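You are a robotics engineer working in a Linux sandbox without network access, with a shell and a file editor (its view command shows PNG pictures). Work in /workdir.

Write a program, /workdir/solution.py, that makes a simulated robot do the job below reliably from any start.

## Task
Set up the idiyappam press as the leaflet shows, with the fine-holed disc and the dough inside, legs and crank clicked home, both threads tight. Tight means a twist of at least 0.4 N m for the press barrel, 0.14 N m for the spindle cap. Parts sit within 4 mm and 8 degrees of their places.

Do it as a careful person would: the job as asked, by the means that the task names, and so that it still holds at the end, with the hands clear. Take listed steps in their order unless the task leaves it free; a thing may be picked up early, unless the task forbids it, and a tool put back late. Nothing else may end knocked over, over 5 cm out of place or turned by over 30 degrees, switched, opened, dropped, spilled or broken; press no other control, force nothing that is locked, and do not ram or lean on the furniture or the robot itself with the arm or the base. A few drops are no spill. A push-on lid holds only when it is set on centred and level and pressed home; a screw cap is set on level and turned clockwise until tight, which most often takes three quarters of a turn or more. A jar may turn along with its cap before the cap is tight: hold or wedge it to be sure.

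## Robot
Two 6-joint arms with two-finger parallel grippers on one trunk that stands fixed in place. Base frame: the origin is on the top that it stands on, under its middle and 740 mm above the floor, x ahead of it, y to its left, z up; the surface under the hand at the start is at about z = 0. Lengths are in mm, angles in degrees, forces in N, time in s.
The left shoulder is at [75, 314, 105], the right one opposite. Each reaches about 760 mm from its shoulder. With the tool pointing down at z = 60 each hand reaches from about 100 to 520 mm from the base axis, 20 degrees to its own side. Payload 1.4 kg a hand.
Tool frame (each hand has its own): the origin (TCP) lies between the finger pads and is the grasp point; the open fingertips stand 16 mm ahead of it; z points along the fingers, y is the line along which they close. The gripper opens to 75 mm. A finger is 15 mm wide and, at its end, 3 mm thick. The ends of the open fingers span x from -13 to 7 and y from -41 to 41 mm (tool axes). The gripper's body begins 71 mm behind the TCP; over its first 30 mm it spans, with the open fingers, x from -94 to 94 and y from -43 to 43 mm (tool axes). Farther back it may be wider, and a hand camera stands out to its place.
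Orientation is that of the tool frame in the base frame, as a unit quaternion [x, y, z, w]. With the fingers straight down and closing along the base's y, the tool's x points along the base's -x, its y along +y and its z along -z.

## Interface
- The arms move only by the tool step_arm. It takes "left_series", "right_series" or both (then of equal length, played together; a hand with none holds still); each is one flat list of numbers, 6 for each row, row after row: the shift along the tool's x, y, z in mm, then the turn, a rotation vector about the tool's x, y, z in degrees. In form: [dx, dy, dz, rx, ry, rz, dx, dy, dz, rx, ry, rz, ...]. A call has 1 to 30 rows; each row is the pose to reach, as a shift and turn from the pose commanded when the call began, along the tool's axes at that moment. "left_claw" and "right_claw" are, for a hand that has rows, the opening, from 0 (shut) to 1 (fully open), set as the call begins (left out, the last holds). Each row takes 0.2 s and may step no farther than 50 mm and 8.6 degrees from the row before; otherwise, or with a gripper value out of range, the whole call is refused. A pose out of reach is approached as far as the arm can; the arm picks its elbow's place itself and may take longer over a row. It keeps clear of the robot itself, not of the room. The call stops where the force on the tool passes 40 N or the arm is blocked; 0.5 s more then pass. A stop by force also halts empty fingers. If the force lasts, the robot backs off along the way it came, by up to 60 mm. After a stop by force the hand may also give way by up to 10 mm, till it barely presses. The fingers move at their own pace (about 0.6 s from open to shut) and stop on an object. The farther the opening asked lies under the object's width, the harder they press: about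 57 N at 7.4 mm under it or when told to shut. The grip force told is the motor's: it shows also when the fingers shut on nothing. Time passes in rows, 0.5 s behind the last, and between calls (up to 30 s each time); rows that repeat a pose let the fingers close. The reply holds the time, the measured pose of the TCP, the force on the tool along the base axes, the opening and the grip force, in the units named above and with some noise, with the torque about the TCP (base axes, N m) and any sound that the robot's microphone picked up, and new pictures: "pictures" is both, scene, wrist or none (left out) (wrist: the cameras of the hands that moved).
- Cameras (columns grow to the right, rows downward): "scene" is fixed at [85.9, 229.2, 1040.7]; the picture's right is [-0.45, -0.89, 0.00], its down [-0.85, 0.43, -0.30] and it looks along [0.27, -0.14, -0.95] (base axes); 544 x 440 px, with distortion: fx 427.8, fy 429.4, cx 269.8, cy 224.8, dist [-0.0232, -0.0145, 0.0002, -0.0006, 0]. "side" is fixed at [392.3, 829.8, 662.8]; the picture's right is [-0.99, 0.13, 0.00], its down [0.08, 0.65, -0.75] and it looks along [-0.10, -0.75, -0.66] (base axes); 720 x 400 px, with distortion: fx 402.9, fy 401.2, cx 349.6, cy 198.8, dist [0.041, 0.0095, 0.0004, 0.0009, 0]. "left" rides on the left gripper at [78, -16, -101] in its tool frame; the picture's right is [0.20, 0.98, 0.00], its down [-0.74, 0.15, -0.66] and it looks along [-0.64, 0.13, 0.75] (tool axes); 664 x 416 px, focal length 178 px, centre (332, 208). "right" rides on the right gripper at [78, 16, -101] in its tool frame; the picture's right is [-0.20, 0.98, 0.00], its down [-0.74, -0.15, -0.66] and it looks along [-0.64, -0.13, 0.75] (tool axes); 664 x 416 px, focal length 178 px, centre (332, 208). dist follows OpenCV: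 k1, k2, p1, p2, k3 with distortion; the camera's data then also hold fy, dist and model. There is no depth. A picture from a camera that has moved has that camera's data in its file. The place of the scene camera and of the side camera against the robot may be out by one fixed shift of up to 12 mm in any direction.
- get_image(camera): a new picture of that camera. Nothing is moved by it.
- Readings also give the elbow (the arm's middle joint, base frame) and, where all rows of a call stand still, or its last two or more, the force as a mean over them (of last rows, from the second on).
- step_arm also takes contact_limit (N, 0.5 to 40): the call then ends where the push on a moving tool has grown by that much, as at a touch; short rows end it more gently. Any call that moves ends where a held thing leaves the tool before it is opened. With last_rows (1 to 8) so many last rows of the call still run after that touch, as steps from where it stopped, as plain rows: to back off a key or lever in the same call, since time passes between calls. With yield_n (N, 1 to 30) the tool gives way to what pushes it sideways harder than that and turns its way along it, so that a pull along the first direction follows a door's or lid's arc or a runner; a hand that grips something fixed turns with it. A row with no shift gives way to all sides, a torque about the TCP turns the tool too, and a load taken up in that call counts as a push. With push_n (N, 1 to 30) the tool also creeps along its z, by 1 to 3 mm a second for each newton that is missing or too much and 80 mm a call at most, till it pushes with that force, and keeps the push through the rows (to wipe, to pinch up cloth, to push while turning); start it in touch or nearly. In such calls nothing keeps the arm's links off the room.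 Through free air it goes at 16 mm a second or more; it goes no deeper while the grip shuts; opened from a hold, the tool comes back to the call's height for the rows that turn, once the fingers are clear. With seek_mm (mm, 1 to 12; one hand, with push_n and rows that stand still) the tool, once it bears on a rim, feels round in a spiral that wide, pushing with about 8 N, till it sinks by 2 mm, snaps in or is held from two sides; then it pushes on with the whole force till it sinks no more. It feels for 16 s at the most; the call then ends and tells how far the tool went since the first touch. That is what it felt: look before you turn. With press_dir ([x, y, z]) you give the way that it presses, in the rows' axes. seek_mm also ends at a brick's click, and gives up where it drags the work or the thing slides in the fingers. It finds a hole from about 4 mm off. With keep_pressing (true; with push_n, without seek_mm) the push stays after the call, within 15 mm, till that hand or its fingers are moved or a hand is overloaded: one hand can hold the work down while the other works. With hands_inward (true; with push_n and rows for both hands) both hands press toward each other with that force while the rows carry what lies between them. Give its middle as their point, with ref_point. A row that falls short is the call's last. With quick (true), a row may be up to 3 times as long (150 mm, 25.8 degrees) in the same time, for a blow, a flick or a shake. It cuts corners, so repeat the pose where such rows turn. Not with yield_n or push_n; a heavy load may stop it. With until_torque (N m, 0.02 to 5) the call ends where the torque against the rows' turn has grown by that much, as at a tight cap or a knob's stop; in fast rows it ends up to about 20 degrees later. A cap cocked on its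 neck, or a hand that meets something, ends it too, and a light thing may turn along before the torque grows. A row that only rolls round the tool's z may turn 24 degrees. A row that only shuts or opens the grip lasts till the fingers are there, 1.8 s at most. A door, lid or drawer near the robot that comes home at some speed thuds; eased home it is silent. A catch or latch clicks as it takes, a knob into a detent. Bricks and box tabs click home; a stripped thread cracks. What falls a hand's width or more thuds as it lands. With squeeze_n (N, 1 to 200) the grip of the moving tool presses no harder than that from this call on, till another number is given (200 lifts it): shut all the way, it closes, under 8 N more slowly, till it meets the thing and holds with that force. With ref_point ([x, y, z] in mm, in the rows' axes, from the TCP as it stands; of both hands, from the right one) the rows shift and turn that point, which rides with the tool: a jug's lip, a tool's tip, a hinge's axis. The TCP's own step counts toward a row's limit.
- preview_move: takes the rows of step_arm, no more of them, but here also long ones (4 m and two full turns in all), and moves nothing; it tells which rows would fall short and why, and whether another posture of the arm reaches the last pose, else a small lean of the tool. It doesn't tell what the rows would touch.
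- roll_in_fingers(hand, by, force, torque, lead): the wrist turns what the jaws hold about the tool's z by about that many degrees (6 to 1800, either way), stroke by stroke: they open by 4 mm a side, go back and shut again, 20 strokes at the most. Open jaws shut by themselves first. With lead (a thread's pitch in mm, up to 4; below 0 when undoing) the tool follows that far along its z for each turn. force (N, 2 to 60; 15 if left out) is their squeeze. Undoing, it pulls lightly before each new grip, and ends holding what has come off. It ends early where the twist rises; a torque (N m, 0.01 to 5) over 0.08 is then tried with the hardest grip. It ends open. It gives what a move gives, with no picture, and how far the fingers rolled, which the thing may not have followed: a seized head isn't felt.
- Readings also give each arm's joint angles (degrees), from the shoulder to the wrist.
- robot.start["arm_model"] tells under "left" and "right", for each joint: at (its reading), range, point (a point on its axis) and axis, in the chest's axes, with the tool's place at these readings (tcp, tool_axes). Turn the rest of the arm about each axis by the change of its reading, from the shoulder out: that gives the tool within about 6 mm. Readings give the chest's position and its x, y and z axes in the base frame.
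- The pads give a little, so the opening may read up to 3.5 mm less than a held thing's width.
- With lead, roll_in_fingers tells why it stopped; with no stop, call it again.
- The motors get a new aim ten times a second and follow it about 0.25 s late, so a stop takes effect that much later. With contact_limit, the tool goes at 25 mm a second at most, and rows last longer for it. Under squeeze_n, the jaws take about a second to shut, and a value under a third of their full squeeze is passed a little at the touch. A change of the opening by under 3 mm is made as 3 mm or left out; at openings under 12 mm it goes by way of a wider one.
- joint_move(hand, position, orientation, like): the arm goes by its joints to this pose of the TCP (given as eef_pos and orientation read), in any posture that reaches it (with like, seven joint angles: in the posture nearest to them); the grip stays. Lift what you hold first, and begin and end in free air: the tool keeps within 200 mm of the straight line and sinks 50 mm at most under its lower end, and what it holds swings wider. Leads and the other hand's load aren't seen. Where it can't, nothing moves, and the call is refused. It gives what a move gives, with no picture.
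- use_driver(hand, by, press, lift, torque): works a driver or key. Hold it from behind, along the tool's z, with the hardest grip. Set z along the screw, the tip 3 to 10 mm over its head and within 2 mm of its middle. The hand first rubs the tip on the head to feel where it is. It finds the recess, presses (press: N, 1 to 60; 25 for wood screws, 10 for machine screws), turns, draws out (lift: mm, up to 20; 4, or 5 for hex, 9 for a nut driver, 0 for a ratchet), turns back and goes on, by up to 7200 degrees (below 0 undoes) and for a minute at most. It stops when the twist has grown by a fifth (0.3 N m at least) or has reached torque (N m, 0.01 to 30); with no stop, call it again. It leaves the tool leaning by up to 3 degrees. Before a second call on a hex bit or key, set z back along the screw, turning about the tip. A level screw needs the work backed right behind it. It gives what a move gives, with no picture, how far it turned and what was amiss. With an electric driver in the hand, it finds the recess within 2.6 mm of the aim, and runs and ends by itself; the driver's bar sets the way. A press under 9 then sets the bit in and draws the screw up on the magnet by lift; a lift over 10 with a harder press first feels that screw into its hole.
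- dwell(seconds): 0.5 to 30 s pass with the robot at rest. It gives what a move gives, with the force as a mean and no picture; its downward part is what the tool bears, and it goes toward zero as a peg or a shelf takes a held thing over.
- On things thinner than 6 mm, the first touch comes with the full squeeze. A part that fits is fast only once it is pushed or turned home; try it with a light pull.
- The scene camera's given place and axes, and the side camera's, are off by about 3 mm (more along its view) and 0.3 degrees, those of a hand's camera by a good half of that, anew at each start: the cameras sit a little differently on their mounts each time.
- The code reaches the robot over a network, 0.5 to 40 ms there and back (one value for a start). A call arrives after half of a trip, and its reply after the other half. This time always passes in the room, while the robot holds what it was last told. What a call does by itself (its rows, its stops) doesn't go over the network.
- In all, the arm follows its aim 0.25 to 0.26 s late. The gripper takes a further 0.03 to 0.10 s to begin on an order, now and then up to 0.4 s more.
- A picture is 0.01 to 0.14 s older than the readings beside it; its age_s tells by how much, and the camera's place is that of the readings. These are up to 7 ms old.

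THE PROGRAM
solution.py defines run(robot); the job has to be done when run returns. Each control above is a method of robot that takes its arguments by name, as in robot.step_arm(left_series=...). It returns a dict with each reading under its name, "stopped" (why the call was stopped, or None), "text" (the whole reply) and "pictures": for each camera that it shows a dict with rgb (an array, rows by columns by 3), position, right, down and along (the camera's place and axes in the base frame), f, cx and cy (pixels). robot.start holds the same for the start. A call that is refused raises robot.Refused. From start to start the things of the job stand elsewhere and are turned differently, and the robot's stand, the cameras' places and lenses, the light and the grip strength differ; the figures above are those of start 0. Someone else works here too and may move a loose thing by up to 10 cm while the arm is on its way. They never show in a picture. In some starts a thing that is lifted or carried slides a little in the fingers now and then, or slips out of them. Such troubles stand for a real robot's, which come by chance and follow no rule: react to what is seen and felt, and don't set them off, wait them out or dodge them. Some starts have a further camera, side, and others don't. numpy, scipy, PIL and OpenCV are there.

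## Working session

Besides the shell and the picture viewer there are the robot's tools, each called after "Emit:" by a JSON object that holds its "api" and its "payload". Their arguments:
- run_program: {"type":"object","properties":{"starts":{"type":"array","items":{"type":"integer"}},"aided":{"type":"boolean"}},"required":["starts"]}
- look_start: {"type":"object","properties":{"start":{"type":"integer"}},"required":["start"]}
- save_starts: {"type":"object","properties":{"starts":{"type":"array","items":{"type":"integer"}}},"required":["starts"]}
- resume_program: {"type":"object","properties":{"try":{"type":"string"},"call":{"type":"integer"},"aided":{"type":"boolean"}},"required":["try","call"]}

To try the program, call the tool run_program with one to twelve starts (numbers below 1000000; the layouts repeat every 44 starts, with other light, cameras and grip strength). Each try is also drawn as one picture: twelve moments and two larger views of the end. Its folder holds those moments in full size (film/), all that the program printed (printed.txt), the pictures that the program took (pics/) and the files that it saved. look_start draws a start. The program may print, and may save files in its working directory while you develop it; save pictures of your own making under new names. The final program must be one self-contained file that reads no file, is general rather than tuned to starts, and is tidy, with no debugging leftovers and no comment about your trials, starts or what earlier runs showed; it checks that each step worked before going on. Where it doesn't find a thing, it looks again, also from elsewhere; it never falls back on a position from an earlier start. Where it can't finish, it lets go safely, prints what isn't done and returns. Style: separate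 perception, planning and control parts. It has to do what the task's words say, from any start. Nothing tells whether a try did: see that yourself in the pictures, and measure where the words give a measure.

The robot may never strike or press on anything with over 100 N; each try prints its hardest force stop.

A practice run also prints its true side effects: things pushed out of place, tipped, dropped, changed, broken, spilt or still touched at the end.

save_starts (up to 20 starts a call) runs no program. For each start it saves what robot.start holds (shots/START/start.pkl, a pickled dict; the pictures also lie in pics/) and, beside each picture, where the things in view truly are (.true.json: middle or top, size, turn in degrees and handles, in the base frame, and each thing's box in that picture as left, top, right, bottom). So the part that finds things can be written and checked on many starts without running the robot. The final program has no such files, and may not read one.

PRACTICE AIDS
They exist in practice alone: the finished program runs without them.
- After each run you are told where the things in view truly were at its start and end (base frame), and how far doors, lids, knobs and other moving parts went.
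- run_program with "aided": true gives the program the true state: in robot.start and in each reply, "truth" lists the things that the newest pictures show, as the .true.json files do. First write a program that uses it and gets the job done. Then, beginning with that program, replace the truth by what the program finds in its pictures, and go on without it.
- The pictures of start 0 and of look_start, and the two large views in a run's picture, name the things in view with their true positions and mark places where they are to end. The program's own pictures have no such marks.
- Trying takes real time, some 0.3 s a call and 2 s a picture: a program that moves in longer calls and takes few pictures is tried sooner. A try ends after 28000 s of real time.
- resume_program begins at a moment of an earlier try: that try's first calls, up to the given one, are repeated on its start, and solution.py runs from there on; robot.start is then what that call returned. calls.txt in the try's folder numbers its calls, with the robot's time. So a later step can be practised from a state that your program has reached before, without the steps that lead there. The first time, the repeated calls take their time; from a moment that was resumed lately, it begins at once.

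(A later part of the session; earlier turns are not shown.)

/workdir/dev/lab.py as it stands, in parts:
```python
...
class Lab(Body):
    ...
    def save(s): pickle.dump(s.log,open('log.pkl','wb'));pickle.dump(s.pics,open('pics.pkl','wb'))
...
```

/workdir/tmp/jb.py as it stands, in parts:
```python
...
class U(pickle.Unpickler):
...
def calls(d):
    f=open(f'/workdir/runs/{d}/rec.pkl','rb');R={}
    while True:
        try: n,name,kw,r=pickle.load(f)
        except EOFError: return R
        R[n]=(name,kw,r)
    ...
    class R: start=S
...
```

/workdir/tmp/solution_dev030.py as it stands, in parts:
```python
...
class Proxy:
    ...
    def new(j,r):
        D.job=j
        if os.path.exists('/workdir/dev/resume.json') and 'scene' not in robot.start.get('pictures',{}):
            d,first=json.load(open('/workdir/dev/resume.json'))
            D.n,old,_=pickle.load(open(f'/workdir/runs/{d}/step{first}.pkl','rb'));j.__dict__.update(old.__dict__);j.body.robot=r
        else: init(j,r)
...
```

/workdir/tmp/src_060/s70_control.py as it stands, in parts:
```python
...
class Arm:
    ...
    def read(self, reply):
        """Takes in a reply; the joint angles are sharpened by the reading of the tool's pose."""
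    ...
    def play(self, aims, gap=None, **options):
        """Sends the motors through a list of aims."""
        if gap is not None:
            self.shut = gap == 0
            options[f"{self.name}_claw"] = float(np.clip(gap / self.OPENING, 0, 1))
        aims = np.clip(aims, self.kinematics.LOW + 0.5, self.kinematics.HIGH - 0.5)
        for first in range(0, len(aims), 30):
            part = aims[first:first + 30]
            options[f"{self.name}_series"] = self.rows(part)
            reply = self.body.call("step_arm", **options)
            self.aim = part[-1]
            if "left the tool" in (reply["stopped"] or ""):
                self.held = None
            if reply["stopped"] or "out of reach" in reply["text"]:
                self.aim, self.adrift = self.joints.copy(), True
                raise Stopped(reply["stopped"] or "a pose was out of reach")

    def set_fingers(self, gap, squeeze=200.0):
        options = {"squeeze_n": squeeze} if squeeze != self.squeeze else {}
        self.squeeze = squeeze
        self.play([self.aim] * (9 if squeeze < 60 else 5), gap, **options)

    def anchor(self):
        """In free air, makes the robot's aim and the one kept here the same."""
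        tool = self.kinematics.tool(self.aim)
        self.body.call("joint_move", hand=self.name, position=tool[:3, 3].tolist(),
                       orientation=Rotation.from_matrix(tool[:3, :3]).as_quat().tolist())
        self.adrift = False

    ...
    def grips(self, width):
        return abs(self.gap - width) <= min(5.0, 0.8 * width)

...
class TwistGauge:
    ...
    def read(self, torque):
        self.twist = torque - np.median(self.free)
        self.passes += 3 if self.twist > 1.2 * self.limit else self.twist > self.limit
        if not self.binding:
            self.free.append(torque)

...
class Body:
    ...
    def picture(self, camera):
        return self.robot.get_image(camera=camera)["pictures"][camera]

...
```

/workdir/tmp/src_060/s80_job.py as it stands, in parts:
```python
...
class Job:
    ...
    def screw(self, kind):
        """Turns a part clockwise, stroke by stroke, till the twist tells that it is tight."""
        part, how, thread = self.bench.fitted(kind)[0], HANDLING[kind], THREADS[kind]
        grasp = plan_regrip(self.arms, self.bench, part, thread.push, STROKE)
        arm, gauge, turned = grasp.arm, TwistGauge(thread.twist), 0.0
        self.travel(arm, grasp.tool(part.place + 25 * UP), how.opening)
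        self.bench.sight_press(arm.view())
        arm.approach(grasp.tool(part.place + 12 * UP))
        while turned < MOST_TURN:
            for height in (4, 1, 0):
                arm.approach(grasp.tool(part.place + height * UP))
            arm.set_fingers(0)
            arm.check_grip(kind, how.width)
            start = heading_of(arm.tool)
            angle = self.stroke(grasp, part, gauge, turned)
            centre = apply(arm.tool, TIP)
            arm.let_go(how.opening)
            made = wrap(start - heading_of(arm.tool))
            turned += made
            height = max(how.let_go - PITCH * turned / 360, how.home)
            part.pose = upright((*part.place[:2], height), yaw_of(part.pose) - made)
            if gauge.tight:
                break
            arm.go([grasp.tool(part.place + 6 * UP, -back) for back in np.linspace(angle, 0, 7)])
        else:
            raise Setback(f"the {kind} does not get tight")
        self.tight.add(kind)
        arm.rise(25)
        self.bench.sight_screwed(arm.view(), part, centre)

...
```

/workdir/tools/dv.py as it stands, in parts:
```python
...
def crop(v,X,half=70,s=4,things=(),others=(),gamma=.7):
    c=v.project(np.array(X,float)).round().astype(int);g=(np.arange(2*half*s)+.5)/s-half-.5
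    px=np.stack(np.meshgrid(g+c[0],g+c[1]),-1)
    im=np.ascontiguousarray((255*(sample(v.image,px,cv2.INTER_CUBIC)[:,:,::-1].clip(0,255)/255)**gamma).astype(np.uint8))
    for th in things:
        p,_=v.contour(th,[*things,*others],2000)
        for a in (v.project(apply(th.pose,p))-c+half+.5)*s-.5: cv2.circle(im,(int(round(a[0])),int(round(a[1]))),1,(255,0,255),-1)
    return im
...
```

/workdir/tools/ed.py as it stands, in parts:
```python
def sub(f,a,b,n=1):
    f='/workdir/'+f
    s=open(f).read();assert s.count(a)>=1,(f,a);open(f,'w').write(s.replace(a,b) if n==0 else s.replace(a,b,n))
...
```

```bash
cd /workdir; export OMP_NUM_THREADS=1; ls runs/060_start1030/pics | grep png | tr '\n' ' ' | sed 's/.png//g'; echo; grep -n "" runs/060_start1030/calls.txt | sed -n 365,440p | cut -d: -f2 | tr '\n' ';' | sed 's/step_arm/S/g;s/get_image/IMG/g'; echo; grep -h "STEP 8 dough" -A12 runs/059_start803/out.txt | cut -c1-170
```

```text
000_left 000_right 000_scene 000_side 001_scene 008_scene 011_left 013_left 016_left 018_left 021_left 023_left 026_left 030_left 032_left 035_left 040_right 042_right 045_right 047_right 050_right 052_right 054_right 058_right 060_right 063_right 068_left 072_left 079_left 083_left 096_left 098_left 103_left 110_left 113_left 125_left 129_left 133_left 140_left 143_left 157_left 159_left 163_left 170_left 173_left 199_left 201_left 206_left 212_left 215_left 224_left 226_left 230_left 237_left 240_left 245_left 248_left 253_left 259_left 262_left 270_left 272_left 439_left 441_left 445_left 455_left 457_left 459_left 461_left 463_left 465_left 468_right 471_right 473_right 475_right 477_right 480_right 483_scene 485_left 489_left 495_left 498_left 506_left 509_left 519_left 521_left 525_left 531_left 534_left 543_left 546_left 551_left 557_left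 560_left 567_left 569_left 730_left 732_left 736_left 742_left 745_left 757_left 
365 596.7 s S;366 598.0 s S;367 599.3 s S;368 600.6 s S;369 602.0 s S;370 603.3 s S;371 604.6 s S;372 606.0 s S;373 607.3 s S;374 608.6 s S;375 609.8 s S;376 611.5 s S;377 616.0 s S;378 617.0 s S;379 617.9 s S;380 618.8 s S;381 620.5 s S;382 621.9 s S;383 623.2 s S;384 624.5 s S;385 625.8 s S;386 627.2 s S;387 628.5 s S;388 629.8 s S;389 631.2 s S;390 632.3 s S;391 633.4 s S;392 634.5 s S;393 636.3 s S;394 638.0 s S;395 639.1 s S;396 639.1 s IMG;397 644.7 s S;398 644.7 s IMG;399 646.0 s S;400 647.1 s S;401 648.3 s S;402 648.3 s IMG;403 649.4 s S;404 650.3 s S;405 654.6 s S;406 655.5 s S;407 658.0 s S;408 659.6 s S;409 665.6 s S;410 670.6 s S;411 670.6 s IMG;412 673.2 s S;413 673.3 s IMG;414 676.5 s S;415 676.5 s IMG;416 681.3 s S;417 681.3 s IMG;418 683.5 s S;419 683.5 s IMG;420 686.1 s S;421 686.1 s IMG;422 692.7 s S;423 699.2 s S;424 699.2 s IMG;425 701.8 s S;426 701.8 s IMG;427 704.6 s S;428 704.7 s IMG;429 707.0 s S;430 707.1 s IMG;431 710.3 s S;432 710.3 s IMG;433 714.0 s S;434 715.3 s S;435 715.3 s IMG;436 722.1 s S;437 723.2 s S;438 723.2 s IMG;439 736.8 s S;440 736.8 s IMG;
 447  === STEP 8 dough clock 738.8 cpu 104.88
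 448  travel left [374.5   7.2  95. ] -28 19 gap 54.9
 449  sight_part 0.82 dough@[374.7   7.    4. ] err[ 7.7  9.  -0. ] yaw-0.0 tilt 0.0/0 trim [-0.6  0.8 -2.4  1.  -1.1 -0.1]
 450  approach z 83.3 miss [ 0.5  0.8 -1.6] [-0.   0.3 -0.1] F [0.8 0.7 2.1] gap 54.9
 451  approach z 71.63 miss [-0.2 -0.4 -0.5] [-0.1  0.3 -0.1] F [0.8 0.3 1.8] gap 54.9
 452  approach z 59.97 miss [-0.  -0.3 -1.2] [-0.3  0.2  0.1] F [-0.6 -0.2  2. ] gap 54.9
 453  sight_part 0.68 dough@[374.6   7.1   4.2] err[7.6 9.1 0.2] yaw-0.0 tilt 0.0/0 trim [-0.5  2.1 -3.5  1.8 -0.7  0.2]
 454  approach z 55.19 miss [-1.1  0.8 -1.9] [-0.1  0.4  0.1] F [ 0.  -1.4  2.2] gap 54.9
 455  approach z 50.19 miss [ 0.3 -0.2  0.3] [-0.3  0.1  0.2] F [-0.7 -0.5  2.3] gap 54.9
 456  fingers 0 -> 30.8
 458  travel left [314.9 160.4 238.4] -28 19 gap 30.8
 459  sight_held 0.63 [ 0.1 -0.3 -0.5] [-0.2 -0.2  0. ]
 459  sight_press 0.6 board@[313.5 160.7  -0. ] err[ 6.5  8.7 -0. ] yaw0.5 tilt 0.0/0 | barrel@[313.8 160.9  99.1] err[7.3 8.9 0.1] yaw1.5 tilt 0.0/0 trim [-2.9  0.6 -0.9
```

```bash
cd /workdir; export OMP_NUM_THREADS=1; python - <<'E'
from PIL import Image, ImageDraw
import json
names=['441_left','445_left','485_left','489_left','495_left','498_left']
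im=Image.new('RGB',(3*560,2*440))
for i,n in enumerate(names):
    p=Image.open(f'runs/060_start1030/pics/{n}.png').convert('RGB').crop((222,110,442,283)).resize((560,440),Image.LANCZOS)
    ImageDraw.Draw(p).text((4,4),n,fill=(255,0,0))
    im.paste(p,((i%3)*560,(i//3)*440))
im.save('tmp/a.png')
import glob,re
G=[]
for f in sorted(glob.glob('runs/0[345]*/out.txt')):
    s=open(f).read()
    m=re.search(r'STEP 8 dough.*?(?=STEP 9|\Z)',s,re.S)
    if m: G+=[float(x) for x in re.findall(r'fingers 0 -> ([\d.]+)',m.group(0))]
print(len(G),sorted(G))
E
sed -n 440,462p runs/060_start1030/calls.txt | tr '\n' ';' | sed 's/step_arm/S/g;s/get_image/IMG/g'; grep -l "dough broken\|miss the dough" runs/*/printed.txt
```

```text
106 [30.2, 30.4, 30.4, 30.4, 30.4, 30.4, 30.5, 30.6, 30.6, 30.6, 30.6, 30.6, 30.7, 30.7, 30.7, 30.7, 30.7, 30.8, 30.8, 30.8, 30.8, 30.8, 30.8, 30.8, 30.8, 30.8, 30.8, 30.8, 30.8, 30.8, 30.8, 31.0, 31.0, 31.0, 31.0, 31.0, 31.0, 31.1, 31.1, 31.1, 31.1, 31.1, 31.2, 31.2, 31.2, 31.2, 31.2, 31.2, 31.2, 31.3, 31.3, 31.3, 31.3, 31.3, 31.3, 31.3, 31.3, 31.4, 31.4, 31.4, 31.4, 31.4, 31.4, 31.4, 31.4, 31.4, 31.4, 31.5, 31.5, 31.5, 31.5, 31.5, 31.5, 31.5, 31.5, 31.5, 31.5, 31.5, 31.5, 31.5, 31.5, 31.6, 31.6, 31.6, 31.6, 31.6, 31.7, 31.7, 31.7, 32.2, 32.3, 32.4, 32.4, 32.4, 32.4, 32.5, 32.6, 32.6, 32.7, 32.7, 32.7, 32.7, 32.8, 32.8, 32.8, 32.8]
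440 736.8 s IMG;441 738.4 s S;442 739.5 s S;443 740.6 s S;444 740.6 s IMG;445 742.0 s S;446 743.0 s S;447 746.7 s S;448 748.4 s S;449 753.7 s S;450 753.7 s IMG;451 755.4 s S;452 756.4 s S;453 756.4 s IMG;454 757.9 s S;455 758.9 s S;456 759.8 s S;457 760.7 s S;458 762.0 s S;459 763.2 s S;460 763.2 s IMG;461 765.3 s S;462 766.2 s S;runs/060_start1030/printed.txt
```

View /workdir/tmp/a.png

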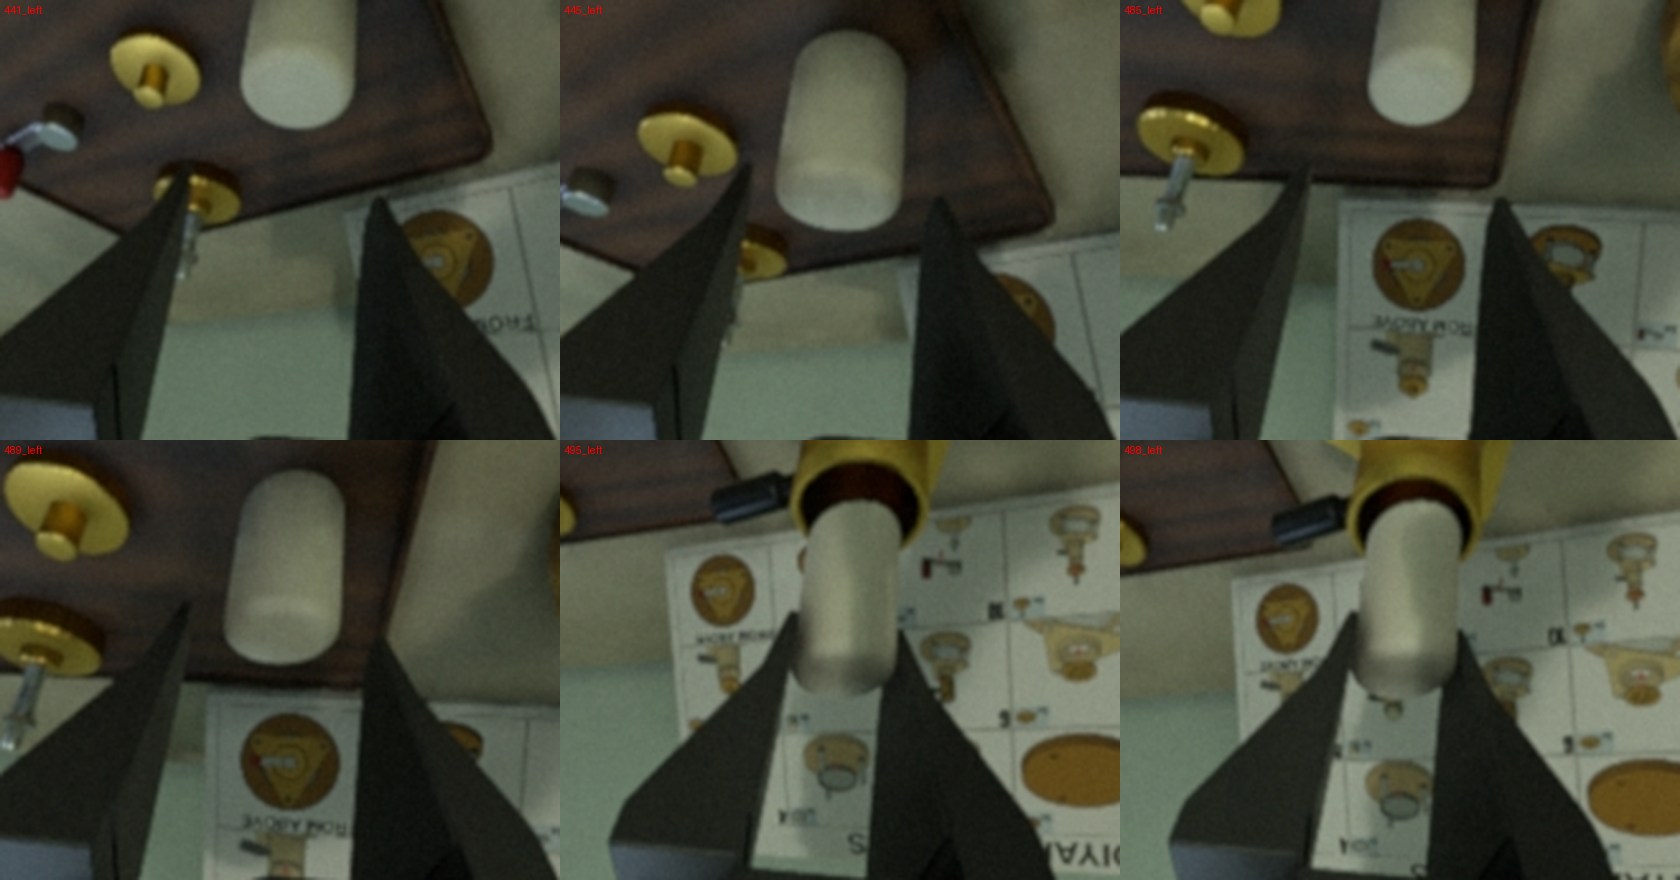

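```bash
cd /workdir; cat > solution.py <<'E'
def run(robot):
    def show(tag,r): print(tag,r.get('clock'),'gap',r['left_finger_gap'],'grip',r['left_grasp_force'],r['left_eef_pos'],r['left_contact_force'],r.get('stopped'),r.get('heard'),[l for l in r.get('text','').split('\n') if not l.startswith(('left_','right_','chest','clock'))])
    show('start',robot.start)
    show('shut',robot.step_arm(left_series=[0.0]*54,left_claw=0.0,squeeze_n=4))
    for i in range(3): show('rest',robot.step_arm(left_series=[0.0]*12))
    show('open',robot.step_arm(left_series=[0.0]*54,left_claw=0.7))
E
export OMP_NUM_THREADS=1; python - <<'E'
import sys;sys.path.insert(0,'tmp')
from jb import *
out=[]
for d in sorted(glob.glob('runs/05[3-9]*/rec.pkl')+glob.glob('runs/04[0-7]*/rec.pkl')):
    try: R=calls(d.split('/')[1])
    except Exception: continue
    for n,(name,kw,r) in R.items():
        if kw.get('squeeze_n')==4 and n-1 in R:
            h='left' if 'left_series' in kw else 'right'
            out.append((round(r['clock']-R[n-1][2]['clock'],1),r[h+'_finger_gap'],r[h+'_grasp_force']))
print(sorted(out))
E
```

```text
[(3.3, 31.4, 4.2), (3.3, 31.6, 4.1), (3.3, 32.2, 3.1), (3.4, 31.6, 5.0), (3.5, 30.4, 6.0), (3.5, 30.8, 4.4), (3.5, 30.8, 5.6), (3.5, 31.0, 4.5), (3.5, 31.1, 4.5), (3.5, 31.1, 4.9), (3.5, 31.2, 5.1), (3.5, 31.3, 4.5), (3.5, 31.3, 4.9), (3.5, 31.4, 4.7), (3.5, 31.5, 3.8), (3.5, 31.5, 4.1), (3.5, 31.5, 4.6), (3.5, 31.5, 4.6), (3.5, 31.6, 4.5), (3.5, 32.4, 3.2), (3.6, 30.6, 5.8), (3.6, 30.8, 5.3), (3.6, 30.8, 5.3), (3.6, 31.2, 4.3), (3.6, 31.4, 4.9), (3.6, 31.5, 4.1), (3.6, 32.8, 2.8), (3.7, 30.4, 5.5), (3.7, 30.8, 5.0), (3.7, 30.8, 5.4), (3.7, 31.2, 4.4), (3.7, 32.3, 3.8), (3.8, 30.6, 6.4), (3.8, 30.8, 4.8), (3.8, 31.4, 4.6), (3.8, 31.5, 4.1), (4.0, 31.2, 5.0), (4.1, 30.7,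 5.0), (4.1, 32.8, 3.0)]
```

Emit:
{"api": "resume_program", "payload": {"try": "060_start1030", "call": 404, "aided": true}}

```text
start 1030: the program ran to its end; ended at 660 s after 5 calls; force stops 0; side effects: press dough broken; picture: runs/061_start1030/film.png
truly, at the start (base frame, mm): round press board middle [354.0, 161.0, 10.0], turned -76.0 degrees; noodle dish middle [300.0, 550.0, 14.0], turned -100.0 degrees; three-cornered bracket middle [279.0, 399.0, 15.0], turned -100.0 degrees; fine-holed disc middle [268.0, -96.0, 16.0], turned -91.0 degrees; rice dough roll middle [358.0, -9.0, 31.0], turned -91.0 degrees; brass piston middle [353.0, -87.0, 16.0], turned -91.0 degrees; press leg middle [440.0, 546.0, 54.0], turned -100.0 degrees; press leg middle [430.0, 492.0, 54.0], turned -100.0 degrees; press leg middle [420.0, 437.0, 54.0], turned -100.0 degrees; press barrel middle [443.0, -34.0, 44.0], turned -91.0 degrees; spindle cap middle [442.0, -148.0, 39.0], turned -91.0 degrees; press crank middle [352.0, -194.0, 23.0], turned -91.0 degrees; slotted disc middle [267.0, -176.0, 16.0], turned -91.0 degrees; dark tray middle [357.0, -117.0, 7.0], turned -91.0 degrees; dark tray middle [325.0, 460.0, 10.0], turned -100.0 degrees; star-holed disc middle [268.0, -16.0, 16.0], turned -91.0 degrees
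truly, at the end (base frame, mm): round press board middle [353.0, 162.0, 10.0], turned -78.0 degrees; noodle dish middle [353.0, 161.0, 30.0], turned -158.0 degrees; three-cornered bracket middle [348.0, 147.0, 101.0], turned 161.0 degrees; fine-holed disc middle [354.0, 161.0, 97.0], turned -58.0 degrees; rice dough roll middle [358.0, -9.0, 31.0], turned -91.0 degrees; brass piston middle [353.0, -87.0, 16.0], turned -91.0 degrees; press leg middle [312.0, 208.0, 54.0], turned -157.0 degrees; press leg middle [334.0, 103.0, 54.0], turned -151.0 degrees; press leg middle [414.0, 174.0, 54.0], turned -128.0 degrees; press barrel middle [356.0, 141.0, 139.0], turned -82.0 degrees; spindle cap middle [442.0, -148.0, 39.0], turned -91.0 degrees; press crank middle [352.0, -194.0, 23.0], turned -91.0 degrees; star-holed disc middle [268.0, -16.0, 16.0], turned -91.0 degrees; dark tray middle [357.0, -117.0, 7.0], turned -91.0 degrees; slotted disc middle [267.0, -176.0, 16.0], turned -91.0 degrees; press leaflet middle [616.0, 132.0, 133.0], turned -90.0 degrees
start 650.3 gap 54.8 grip 0.1 [357.6, 1.2, 54.7] [0.1, 1.2, 1.5] None None ["left joints allow a turn about the tool's z of: [120.0, -120.0]"]
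shut 654.6 gap 25.4 grip 1.3 [357.4, 0.4, 52.8] [0.4, 0.8, -0.1] None None ["left joints allow a turn about the tool's z of: [120.0, -120.0]"]
rest 655.5 gap 26.0 grip 6.9 [357.4, 0.4, 52.8] [0.3, 0.0, 1.6] None None ["left joints allow a turn about the tool's z of: [120.0, -120.0]"]
rest 656.4 gap 26.0 grip 5.7 [357.4, 0.3, 52.8] [1.1, 0.2, 1.6] None None ["left joints allow a turn about the tool's z of: [120.0, -120.0]"]
rest 657.3 gap 26.0 grip 6.0 [357.4, 0.3, 52.8] [0.9, -0.8, 1.7] None None ["left joints allow a turn about the tool's z of: [120.0, -120.0]"]
open 659.9 gap 52.9 grip 0.1 [357.3, 0.3, 52.7] [0.8, 0.2, 0.4] None None ["left joints allow a turn about the tool's z of: [120.0, -120.0]"]
```

```bash
cd /workdir; cat > solution.py <<'E'
def run(robot):
    def show(tag,r): print(tag,r.get('clock'),'gap',r['left_finger_gap'],'grip',r['left_grasp_force'],r.get('stopped'))
    for rep in range(3):
        for g in (41,36.2,31.5):
            show(g,robot.step_arm(left_series=[0.0]*18,left_claw=g/75))
        show('rest',robot.step_arm(left_series=[0.0]*12))
        if rep==2:
            show('lift',robot.step_arm(left_series=[0,0,-10,0,0,0,0,0,-25,0,0,0,0,0,-40,0,0,0,0,0,-40,0,0,0]))
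            show('rest',robot.step_arm(left_series=[0.0]*120))
        else: show('open',robot.step_arm(left_series=[0.0]*30,left_claw=55/75))
E
```

```text
(no output)
```

Emit:
{"api": "resume_program", "payload": {"try": "060_start1030", "call": 404, "aided": true}}

```text
start 1030: the program ran to its end; ended at 673 s after 16 calls; force stops 0; side effects: press dough is still touched; picture: runs/062_start1030/film.png
truly, at the start (base frame, mm): round press board middle [354.0, 161.0, 10.0], turned -76.0 degrees; noodle dish middle [300.0, 550.0, 14.0], turned -100.0 degrees; three-cornered bracket middle [279.0, 399.0, 15.0], turned -100.0 degrees; fine-holed disc middle [268.0, -96.0, 16.0], turned -91.0 degrees; rice dough roll middle [358.0, -9.0, 31.0], turned -91.0 degrees; brass piston middle [353.0, -87.0, 16.0], turned -91.0 degrees; press leg middle [440.0, 546.0, 54.0], turned -100.0 degrees; press leg middle [430.0, 492.0, 54.0], turned -100.0 degrees; press leg middle [420.0, 437.0, 54.0], turned -100.0 degrees; press barrel middle [443.0, -34.0, 44.0], turned -91.0 degrees; spindle cap middle [442.0, -148.0, 39.0], turned -91.0 degrees; press crank middle [352.0, -194.0, 23.0], turned -91.0 degrees; slotted disc middle [267.0, -176.0, 16.0], turned -91.0 degrees; dark tray middle [357.0, -117.0, 7.0], turned -91.0 degrees; dark tray middle [325.0, 460.0, 10.0], turned -100.0 degrees; star-holed disc middle [268.0, -16.0, 16.0], turned -91.0 degrees
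truly, at the end (base frame, mm): round press board middle [353.0, 162.0, 10.0], turned -78.0 degrees; noodle dish middle [353.0, 161.0, 30.0], turned -158.0 degrees; three-cornered bracket middle [348.0, 147.0, 101.0], turned 161.0 degrees; rice dough roll middle [345.0, 5.0, 58.0], turned -91.0 degrees; brass piston middle [353.0, -87.0, 16.0], turned -91.0 degrees; press leg middle [312.0, 208.0, 54.0], turned -157.0 degrees; press leg middle [334.0, 103.0, 54.0], turned -151.0 degrees; press leg middle [414.0, 174.0, 54.0], turned -128.0 degrees; press barrel middle [356.0, 141.0, 139.0], turned -82.0 degrees; spindle cap middle [442.0, -148.0, 39.0], turned -91.0 degrees; press crank middle [352.0, -194.0, 23.0], turned -91.0 degrees; star-holed disc middle [268.0, -16.0, 16.0], turned -91.0 degrees; dark tray middle [357.0, -117.0, 7.0], turned -91.0 degrees; slotted disc middle [267.0, -176.0, 16.0], turned -91.0 degrees; press leaflet middle [616.0, 132.0, 133.0], turned -90.0 degrees
41 651.6 gap 40.9 grip 0.0 None
36.2 652.9 gap 35.9 grip 0.5 None
31.5 654.1 gap 30.9 grip 4.7 stopped in row 3 (left hand): the held thing left the tool; the commanded pose is now the measured one
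rest 655.0 gap 31.1 grip 4.7 None
open 656.8 gap 55.0 grip 0.0 None
41 658.1 gap 40.9 grip 0.0 None
36.2 659.2 gap 36.1 grip 0.7 None
31.5 660.2 gap 31.1 grip 4.5 stopped in row 3 (left hand): the held thing left the tool; the commanded pose is now the measured one
rest 661.1 gap 31.1 grip 4.4 None
open 662.8 gap 55.0 grip 0.0 None
41 664.1 gap 40.9 grip 0.0 None
36.2 665.5 gap 36.1 grip 0.6 None
31.5 666.4 gap 31.1 grip 4.9 stopped in row 3 (left hand): the held thing left the tool; the commanded pose is now the measured one
rest 667.3 gap 31.1 grip 4.7 None
lift 668.6 gap 31.1 grip 4.7 None
rest 673.1 gap 31.1 grip 4.8 None
```

```bash
cd /workdir; cat > solution.py <<'E'
def run(robot):
    def show(tag,r): print(tag,r.get('clock'),'gap',r['left_finger_gap'],'grip',r['left_grasp_force'],r.get('stopped'))
    for rep in range(8):
        show('shut',robot.step_arm(left_series=[0.0]*30,left_claw=32/75))
        if rep==7:
            show('lift',robot.step_arm(left_series=[0,0,-10,0,0,0,0,0,-25,0,0,0,0,0,-40,0,0,0,0,0,-65,0,0,0]))
            show('swing',robot.step_arm(left_series=[0,28,0,0,0,0,0,0,0,0,0,0,28,0,0,0,0,0,0,0,0,0,0,0]*3))
        else: robot.step_arm(left_series=[0.0]*30,left_claw=55/75)
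E
grep -n "squeeze\|\.shut\|grips(\|check_grip" src/*.py | cut -c1-160
```

```text
src/s20_models.py:189:    "squeezed dough": Shape([Prism(15.5, 3.5, 51, "pale", [(3.6, 0), (-3.6, 0)])]),
src/s20_models.py:250:    squeeze: float = 200.0
src/s20_models.py:261:    "dough": Handling(46, 31.5, 55, 48, 0.07, 179, 160, 149, 99, squeeze=4),
src/s50_bench.py:333:    part = Thing("squeezed dough" if kind == "dough" else kind, grip)
src/s70_control.py:32:        self.shut, self.squeeze = False, 200.0
src/s70_control.py:85:            self.shut = gap == 0
src/s70_control.py:99:    def set_fingers(self, gap, squeeze=200.0):
src/s70_control.py:100:        options = {"squeeze_n": squeeze} if squeeze != self.squeeze else {}
src/s70_control.py:101:        self.squeeze = squeeze
src/s70_control.py:102:        self.play([self.aim] * (9 if squeeze < 60 else 5), gap, **options)
src/s70_control.py:179:    def grips(self, width):
src/s70_control.py:182:    def check_grip(self, kind, width):
src/s70_control.py:188:        if not self.grips(width):
src/s70_control.py:207:        self.set_fingers(gap, self.squeeze)
src/s70_control.py:209:            self.set_fingers(max(self.gap - 3, 0), self.squeeze)
src/s70_control.py:211:            self.set_fingers(gap, self.squeeze)
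src/s80_job.py:109:            arm.set_fingers(0, how.squeeze)
src/s80_job.py:110:        if not (settled and arm.grips(how.width)):
src/s80_job.py:115:        arm.check_grip(part.kind, how.width)
src/s80_job.py:157:        arm.check_grip(arm.held.kind, arm.how.width)
src/s80_job.py:265:            arm.check_grip(kind, how.width)
src/s80_job.py:319:            if arm.shut:
```

Emit:
{"api": "resume_program", "payload": {"try": "060_start1030", "call": 404, "aided": true}}

```text
start 1030: the program ran to its end; ended at 679 s after 17 calls; force stops 0; side effects: press dough broken; picture: runs/063_start1030/film.png
truly, at the start (base frame, mm): round press board middle [354.0, 161.0, 10.0], turned -76.0 degrees; noodle dish middle [300.0, 550.0, 14.0], turned -100.0 degrees; three-cornered bracket middle [279.0, 399.0, 15.0], turned -100.0 degrees; fine-holed disc middle [268.0, -96.0, 16.0], turned -91.0 degrees; rice dough roll middle [358.0, -9.0, 31.0], turned -91.0 degrees; brass piston middle [353.0, -87.0, 16.0], turned -91.0 degrees; press leg middle [440.0, 546.0, 54.0], turned -100.0 degrees; press leg middle [430.0, 492.0, 54.0], turned -100.0 degrees; press leg middle [420.0, 437.0, 54.0], turned -100.0 degrees; press barrel middle [443.0, -34.0, 44.0], turned -91.0 degrees; spindle cap middle [442.0, -148.0, 39.0], turned -91.0 degrees; press crank middle [352.0, -194.0, 23.0], turned -91.0 degrees; slotted disc middle [267.0, -176.0, 16.0], turned -91.0 degrees; dark tray middle [357.0, -117.0, 7.0], turned -91.0 degrees; dark tray middle [325.0, 460.0, 10.0], turned -100.0 degrees; star-holed disc middle [268.0, -16.0, 16.0], turned -91.0 degrees
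truly, at the end (base frame, mm): round press board middle [353.0, 162.0, 10.0], turned -78.0 degrees; noodle dish middle [353.0, 161.0, 30.0], turned -158.0 degrees; three-cornered bracket middle [348.0, 147.0, 101.0], turned 161.0 degrees; rice dough roll middle [337.0, -17.0, 21.0], turned -2.0 degrees; brass piston middle [353.0, -87.0, 16.0], turned -91.0 degrees; press leg middle [312.0, 208.0, 54.0], turned -157.0 degrees; press leg middle [334.0, 103.0, 54.0], turned -151.0 degrees; press leg middle [414.0, 174.0, 54.0], turned -128.0 degrees; press barrel middle [356.0, 141.0, 139.0], turned -82.0 degrees; spindle cap middle [442.0, -148.0, 39.0], turned -91.0 degrees; press crank middle [352.0, -194.0, 23.0], turned -91.0 degrees; star-holed disc middle [268.0, -16.0, 16.0], turned -91.0 degrees; dark tray middle [357.0, -117.0, 7.0], turned -91.0 degrees; slotted disc middle [267.0, -176.0, 16.0], turned -91.0 degrees; press leaflet middle [616.0, 132.0, 133.0], turned -90.0 degrees
shut 652.0 gap 32.5 grip 3.0 None
shut 655.6 gap 32.1 grip 3.3 None
shut 659.0 gap 31.3 grip 4.7 stopped in row 4 (left hand): the held thing left the tool; the commanded pose is now the measured one
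shut 662.4 gap 32.3 grip 3.5 stopped in row 5 (left hand): the held thing left the tool; the commanded pose is now the measured one
shut 665.3 gap 31.3 grip 4.7 stopped in row 4 (left hand): the held thing left the tool; the commanded pose is now the measured one
shut 668.3 gap 31.9 grip 1.1 stopped in row 4 (left hand): the held thing left the tool; the commanded pose is now the measured one
shut 671.7 gap 31.9 grip 0.4 None
shut 675.2 gap 32.1 grip 0.3 None
lift 676.5 gap 32.1 grip 0.8 None
swing 679.4 gap 31.9 grip 0.0 None
```

```bash
cd /workdir; cat > solution.py <<'E'
def run(robot):
    t=[robot.start['clock']]
    def show(tag,r):
        print(tag,round(r['clock']-t[0],1),'gap',r['left_finger_gap'],'grip',r['left_grasp_force'],r['left_eef_pos'],(r.get('stopped') or '')[:20]);t[0]=r['clock']
    for rep in range(8):
        show('shut',robot.step_arm(left_series=[0.0]*54,left_claw=30/75,squeeze_n=4))
        t[0]=robot.step_arm(left_series=[0.0]*30,left_claw=55/75)['clock']
E
```

```text
(no output)
```

Emit:
{"api": "resume_program", "payload": {"try": "060_start1030", "call": 404, "aided": true}}

```text
start 1030: the program ran to its end; ended at 692 s after 16 calls; force stops 0; side effects: none; picture: runs/064_start1030/film.png
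truly, at the start (base frame, mm): round press board middle [354.0, 161.0, 10.0], turned -76.0 degrees; noodle dish middle [300.0, 550.0, 14.0], turned -100.0 degrees; three-cornered bracket middle [279.0, 399.0, 15.0], turned -100.0 degrees; fine-holed disc middle [268.0, -96.0, 16.0], turned -91.0 degrees; rice dough roll middle [358.0, -9.0, 31.0], turned -91.0 degrees; brass piston middle [353.0, -87.0, 16.0], turned -91.0 degrees; press leg middle [440.0, 546.0, 54.0], turned -100.0 degrees; press leg middle [430.0, 492.0, 54.0], turned -100.0 degrees; press leg middle [420.0, 437.0, 54.0], turned -100.0 degrees; press barrel middle [443.0, -34.0, 44.0], turned -91.0 degrees; spindle cap middle [442.0, -148.0, 39.0], turned -91.0 degrees; press crank middle [352.0, -194.0, 23.0], turned -91.0 degrees; slotted disc middle [267.0, -176.0, 16.0], turned -91.0 degrees; dark tray middle [357.0, -117.0, 7.0], turned -91.0 degrees; dark tray middle [325.0, 460.0, 10.0], turned -100.0 degrees; star-holed disc middle [268.0, -16.0, 16.0], turned -91.0 degrees
truly, at the end (base frame, mm): round press board middle [353.0, 162.0, 10.0], turned -78.0 degrees; noodle dish middle [353.0, 161.0, 30.0], turned -158.0 degrees; three-cornered bracket middle [348.0, 147.0, 101.0], turned 161.0 degrees; fine-holed disc middle [354.0, 161.0, 97.0], turned -58.0 degrees; rice dough roll middle [359.0, -10.0, 31.0], turned -91.0 degrees; brass piston middle [353.0, -87.0, 16.0], turned -91.0 degrees; press leg middle [312.0, 208.0, 54.0], turned -157.0 degrees; press leg middle [334.0, 103.0, 54.0], turned -151.0 degrees; press leg middle [414.0, 174.0, 54.0], turned -128.0 degrees; press barrel middle [356.0, 141.0, 139.0], turned -82.0 degrees; spindle cap middle [442.0, -148.0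, 39.0], turned -91.0 degrees; press crank middle [352.0, -194.0, 23.0], turned -91.0 degrees; star-holed disc middle [268.0, -16.0, 16.0], turned -91.0 degrees; dark tray middle [357.0, -117.0, 7.0], turned -91.0 degrees; slotted disc middle [267.0, -176.0, 16.0], turned -91.0 degrees; press leaflet middle [616.0, 132.0, 133.0], turned -90.0 degrees
shut 3.2 gap 30.4 grip 4.2 [357.5, 0.6, 52.8] stopped in row 8 (le
shut 3.6 gap 30.4 grip 2.7 [357.8, 0.7, 53.0] stopped in row 9 (le
shut 2.9 gap 30.0 grip 4.7 [358.0, 0.9, 53.0] stopped in row 6 (le
shut 3.8 gap 30.2 grip 4.1 [358.0, 1.1, 53.0] 
shut 3.7 gap 30.2 grip 4.1 [358.1, 1.1, 53.0] 
shut 3.8 gap 31.1 grip 3.2 [358.0, 1.0, 53.0] 
shut 3.5 gap 31.1 grip 3.6 [358.0, 1.0, 53.0] 
shut 3.1 gap 30.2 grip 4.0 [358.1, 1.0, 53.0] stopped in row 7 (le
```

```bash
cd /workdir; sed -i 's/30\/75/28.5\/75/;s/range(8)/range(24)/' solution.py; python - <<'E'
import sys;sys.path.insert(0,'tools')
from ed import *
f='src/s20_models.py'
sub(f,'''    squeeze: float = 200.0
''','''    squeeze: float = 200.0     # the most that it is gripped with
    floor: float = 0.0         # the least opening that is asked for, should the fingers be late to stop
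''')
sub(f,'149, 99, squeeze=4)','149, 99, squeeze=4, floor=28.5)')
f='src/s70_control.py'
sub(f,'self.shut = gap == 0','self.shut = False')
sub(f,'''    def anchor(self):''','''    def close_on(self, how):
        try:
            self.set_fingers(how.floor, how.squeeze)
        finally:
            self.shut = True

    def anchor(self):''')
sub(f,'''    def grips(self, width):
        return abs(self.gap - width) <= min(5.0, 0.8 * width)

    def check_grip(self, kind, width):''','''    def grips(self, how):
        return abs(self.gap - how.width) <= min(5.0, 0.8 * (how.width - how.floor))

    def check_grip(self, kind, how):''')
sub(f,'self.grips(width)','self.grips(how)')
f='src/s80_job.py'
sub(f,'arm.set_fingers(0, how.squeeze)','arm.close_on(how)')
sub(f,'arm.grips(how.width)','arm.grips(how)')
sub(f,'arm.check_grip(part.kind, how.width)','arm.check_grip(part.kind, how)')
sub(f,'arm.check_grip(arm.held.kind, arm.how.width)','arm.check_grip(arm.held.kind, arm.how)')
sub(f,'''arm.set_fingers(0)
            arm.check_grip(kind, how.width)''','''arm.close_on(how)
            arm.check_grip(kind, how)''')
E
grep -n "\.shut\|grips(\|check_grip\|set_fingers" src/*.py | cut -c1-130
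```

```text
src/s70_control.py:32:        self.shut, self.squeeze = False, 200.0
src/s70_control.py:85:            self.shut = False
src/s70_control.py:99:    def set_fingers(self, gap, squeeze=200.0):
src/s70_control.py:106:            self.set_fingers(how.floor, how.squeeze)
src/s70_control.py:108:            self.shut = True
src/s70_control.py:185:    def grips(self, how):
src/s70_control.py:188:    def check_grip(self, kind, how):
src/s70_control.py:194:        if not self.grips(how):
src/s70_control.py:213:        self.set_fingers(gap, self.squeeze)
src/s70_control.py:215:            self.set_fingers(max(self.gap - 3, 0), self.squeeze)
src/s70_control.py:217:            self.set_fingers(gap, self.squeeze)
src/s80_job.py:110:        if not (settled and arm.grips(how)):
src/s80_job.py:115:        arm.check_grip(part.kind, how)
src/s80_job.py:157:        arm.check_grip(arm.held.kind, arm.how)
src/s80_job.py:265:            arm.check_grip(kind, how)
src/s80_job.py:319:            if arm.shut:
```

Emit:
{"api": "resume_program", "payload": {"try": "060_start1030", "call": 404, "aided": true}}

```text
start 1030: the program ran to its end; ended at 782 s after 48 calls; force stops 0; side effects: press dough broken; picture: runs/065_start1030/film.png
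truly, at the start (base frame, mm): round press board middle [354.0, 161.0, 10.0], turned -76.0 degrees; noodle dish middle [300.0, 550.0, 14.0], turned -100.0 degrees; three-cornered bracket middle [279.0, 399.0, 15.0], turned -100.0 degrees; fine-holed disc middle [268.0, -96.0, 16.0], turned -91.0 degrees; rice dough roll middle [358.0, -9.0, 31.0], turned -91.0 degrees; brass piston middle [353.0, -87.0, 16.0], turned -91.0 degrees; press leg middle [440.0, 546.0, 54.0], turned -100.0 degrees; press leg middle [430.0, 492.0, 54.0], turned -100.0 degrees; press leg middle [420.0, 437.0, 54.0], turned -100.0 degrees; press barrel middle [443.0, -34.0, 44.0], turned -91.0 degrees; spindle cap middle [442.0, -148.0, 39.0], turned -91.0 degrees; press crank middle [352.0, -194.0, 23.0], turned -91.0 degrees; slotted disc middle [267.0, -176.0, 16.0], turned -91.0 degrees; dark tray middle [357.0, -117.0, 7.0], turned -91.0 degrees; dark tray middle [325.0, 460.0, 10.0], turned -100.0 degrees; star-holed disc middle [268.0, -16.0, 16.0], turned -91.0 degrees
truly, at the end (base frame, mm): round press board middle [353.0, 162.0, 10.0], turned -78.0 degrees; noodle dish middle [353.0, 161.0, 30.0], turned -158.0 degrees; three-cornered bracket middle [348.0, 147.0, 101.0], turned 161.0 degrees; fine-holed disc middle [354.0, 161.0, 97.0], turned -58.0 degrees; rice dough roll middle [359.0, -10.0, 31.0], turned -91.0 degrees; brass piston middle [353.0, -87.0, 16.0], turned -91.0 degrees; press leg middle [312.0, 208.0, 54.0], turned -157.0 degrees; press leg middle [334.0, 103.0, 54.0], turned -151.0 degrees; press leg middle [414.0, 174.0, 54.0], turned -128.0 degrees; press barrel middle [356.0, 141.0, 139.0], turned -82.0 degrees; spindle cap middle [442.0, -148.0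, 39.0], turned -91.0 degrees; press crank middle [352.0, -194.0, 23.0], turned -91.0 degrees; star-holed disc middle [268.0, -16.0, 16.0], turned -91.0 degrees; dark tray middle [357.0, -117.0, 7.0], turned -91.0 degrees; slotted disc middle [267.0, -176.0, 16.0], turned -91.0 degrees; press leaflet middle [616.0, 132.0, 133.0], turned -90.0 degrees
shut 3.5 gap 29.6 grip 3.6 [357.4, 0.5, 52.8] stopped in row 9 (le
shut 3.5 gap 30.4 grip 2.3 [357.7, 0.6, 52.9] 
shut 3.3 gap 27.7 grip 7.3 [357.8, 0.7, 52.9] stopped in row 8 (le
shut 3.7 gap 29.6 grip 3.8 [357.9, 0.8, 52.9] 
shut 3.7 gap 29.6 grip 3.5 [358.1, 1.0, 52.9] 
shut 3.1 gap 27.7 grip 7.2 [358.1, 1.0, 53.0] stopped in row 6 (le
shut 4.0 gap 29.6 grip 3.5 [358.1, 1.0, 53.0] 
shut 3.2 gap 28.6 grip 0.2 [357.9, 0.7, 53.1] stopped in row 7 (le
shut 4.1 gap 27.1 grip 1.5 [357.9, 0.7, 53.2] 
shut 4.0 gap 29.0 grip 0.0 [358.2, 0.8, 53.3] 
shut 3.9 gap 27.1 grip 0.7 [358.1, 0.7, 53.3] 
shut 3.9 gap 27.3 grip 0.6 [358.1, 0.7, 53.3] 
shut 3.7 gap 28.3 grip 0.6 [358.2, 0.7, 53.4] 
shut 3.9 gap 27.3 grip 0.8 [358.1, 0.2, 53.4] 
shut 3.9 gap 27.5 grip 0.9 [358.3, 0.4, 53.4] 
shut 3.9 gap 29.4 grip 0.1 [358.2, 0.4, 53.4] 
shut 4.0 gap 29.4 grip 0.0 [358.2, 0.4, 53.4] 
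shut 3.9 gap 29.4 grip 0.0 [358.2, 0.4, 53.4] 
shut 4.0 gap 29.4 grip 0.0 [358.2, 0.4, 53.4] 
shut 3.7 gap 27.5 grip 1.1 [358.2, 0.4, 53.4] 
shut 3.9 gap 29.6 grip 0.0 [358.2, 0.4, 53.4] 
shut 3.7 gap 27.7 grip 0.5 [358.1, 0.2, 53.4] 
shut 3.9 gap 29.8 grip 0.0 [358.2, 0.3, 53.4] 
shut 3.8 gap 27.7 grip 0.4 [358.0, 0.1, 53.4]
```

```bash
cd /workdir; rm -rf src; cp -r tmp/src_060 src; cat > solution.py <<'E'
def run(robot):
    t=robot.start['clock'];out=[]
    for rep in range(70):
        r=robot.step_arm(left_series=[0.0]*54,left_claw=0.0,squeeze_n=2)
        out.append(f"{r['clock']-t:.1f}/{r['left_finger_gap']}/{r['left_grasp_force']}"+'!'*bool(r['stopped']))
        t=robot.step_arm(left_series=[0.0]*30,left_claw=55/75)['clock']
    print(' '.join(out))
E
```

```text
(no output)
```

Emit:
{"api": "resume_program", "payload": {"try": "060_start1030", "call": 404, "aided": true}}

```text
start 1030: the program ran to its end; ended at 1019 s after 140 calls; force stops 0; side effects: none; picture: runs/066_start1030/film.png
truly, at the start (base frame, mm): round press board middle [354.0, 161.0, 10.0], turned -76.0 degrees; noodle dish middle [300.0, 550.0, 14.0], turned -100.0 degrees; three-cornered bracket middle [279.0, 399.0, 15.0], turned -100.0 degrees; fine-holed disc middle [268.0, -96.0, 16.0], turned -91.0 degrees; rice dough roll middle [358.0, -9.0, 31.0], turned -91.0 degrees; brass piston middle [353.0, -87.0, 16.0], turned -91.0 degrees; press leg middle [440.0, 546.0, 54.0], turned -100.0 degrees; press leg middle [430.0, 492.0, 54.0], turned -100.0 degrees; press leg middle [420.0, 437.0, 54.0], turned -100.0 degrees; press barrel middle [443.0, -34.0, 44.0], turned -91.0 degrees; spindle cap middle [442.0, -148.0, 39.0], turned -91.0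 degrees; press crank middle [352.0, -194.0, 23.0], turned -91.0 degrees; slotted disc middle [267.0, -176.0, 16.0], turned -91.0 degrees; dark tray middle [357.0, -117.0, 7.0], turned -91.0 degrees; dark tray middle [325.0, 460.0, 10.0], turned -100.0 degrees; star-holed disc middle [268.0, -16.0, 16.0], turned -91.0 degrees
truly, at the end (base frame, mm): round press board middle [353.0, 162.0, 10.0], turned -78.0 degrees; noodle dish middle [353.0, 161.0, 30.0], turned -158.0 degrees; three-cornered bracket middle [348.0, 147.0, 101.0], turned 161.0 degrees; fine-holed disc middle [354.0, 161.0, 97.0], turned -58.0 degrees; rice dough roll middle [359.0, -14.0, 31.0], turned -91.0 degrees; brass piston middle [353.0, -87.0, 16.0], turned -91.0 degrees; press leg middle [312.0, 208.0, 54.0], turned -157.0 degrees; press leg middle [334.0, 103.0, 54.0], turned -151.0 degrees; press leg middle [414.0, 174.0, 54.0], turned -128.0 degrees; press barrel middle [356.0, 141.0, 139.0], turned -82.0 degrees; spindle cap middle [442.0, -148.0, 39.0], turned -91.0 degrees; press crank middle [352.0, -194.0, 23.0], turned -91.0 degrees; star-holed disc middle [268.0, -16.0, 16.0], turned -91.0 degrees; dark tray middle [357.0, -117.0, 7.0], turned -91.0 degrees; slotted disc middle [267.0, -176.0, 16.0], turned -91.0 degrees; press leaflet middle [616.0, 132.0, 133.0], turned -90.0 degrees
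3.5/32.5/2.9 3.5/32.3/2.5 3.5/33.0/2.7 3.5/32.5/3.6 3.5/32.3/2.9 3.5/33.0/2.2 3.5/32.5/2.8 3.5/32.3/3.0 3.5/33.0/3.0 3.5/32.5/3.3 3.6/32.3/3.1 3.5/33.0/2.8 3.6/32.5/2.4 3.5/32.3/2.3 3.5/33.0/2.6 3.5/32.5/2.7 3.5/33.2/2.1 3.6/34.4/1.9 3.5/32.1/2.6 3.5/33.0/2.2 3.5/32.5/3.1 3.5/33.2/2.4 3.5/32.8/2.4 3.9/32.3/3.1 3.5/33.0/2.3 3.5/34.4/1.3 3.6/33.0/2.6 3.5/32.5/2.6 3.6/32.3/2.8 3.5/33.0/2.6 3.6/32.5/2.7 3.5/32.3/3.1 3.7/34.6/1.3 3.5/32.3/2.8 3.5/33.0/2.1 3.6/34.4/1.2 3.5/33.0/2.3 3.6/32.5/2.7 3.5/32.3/2.8 3.7/30.9/5.2 3.5/32.5/3.1 3.5/32.3/3.3 3.6/30.7/5.5 3.5/32.3/2.7 3.6/33.0/2.2 3.5/32.8/2.5 3.5/32.3/3.1 3.5/33.0/2.2 3.5/34.4/1.7 3.5/33.0/2.7 3.5/32.8/2.7 3.8/32.3/3.5 3.5/33.0/2.7 3.6/32.8/2.5 3.5/32.3/3.2 3.6/33.0/2.4 3.5/34.4/1.3 3.5/33.0/2.6 3.5/32.8/2.7 3.5/32.3/3.2 3.6/30.7/5.6 3.5/32.3/3.3 3.6/33.0/2.4 3.5/32.8/2.8 3.5/32.3/3.4 3.5/33.0/2.8 3.5/32.5/3.1 3.6/32.3/3.0 3.5/33.0/2.7 3.6/32.5/3.1
```

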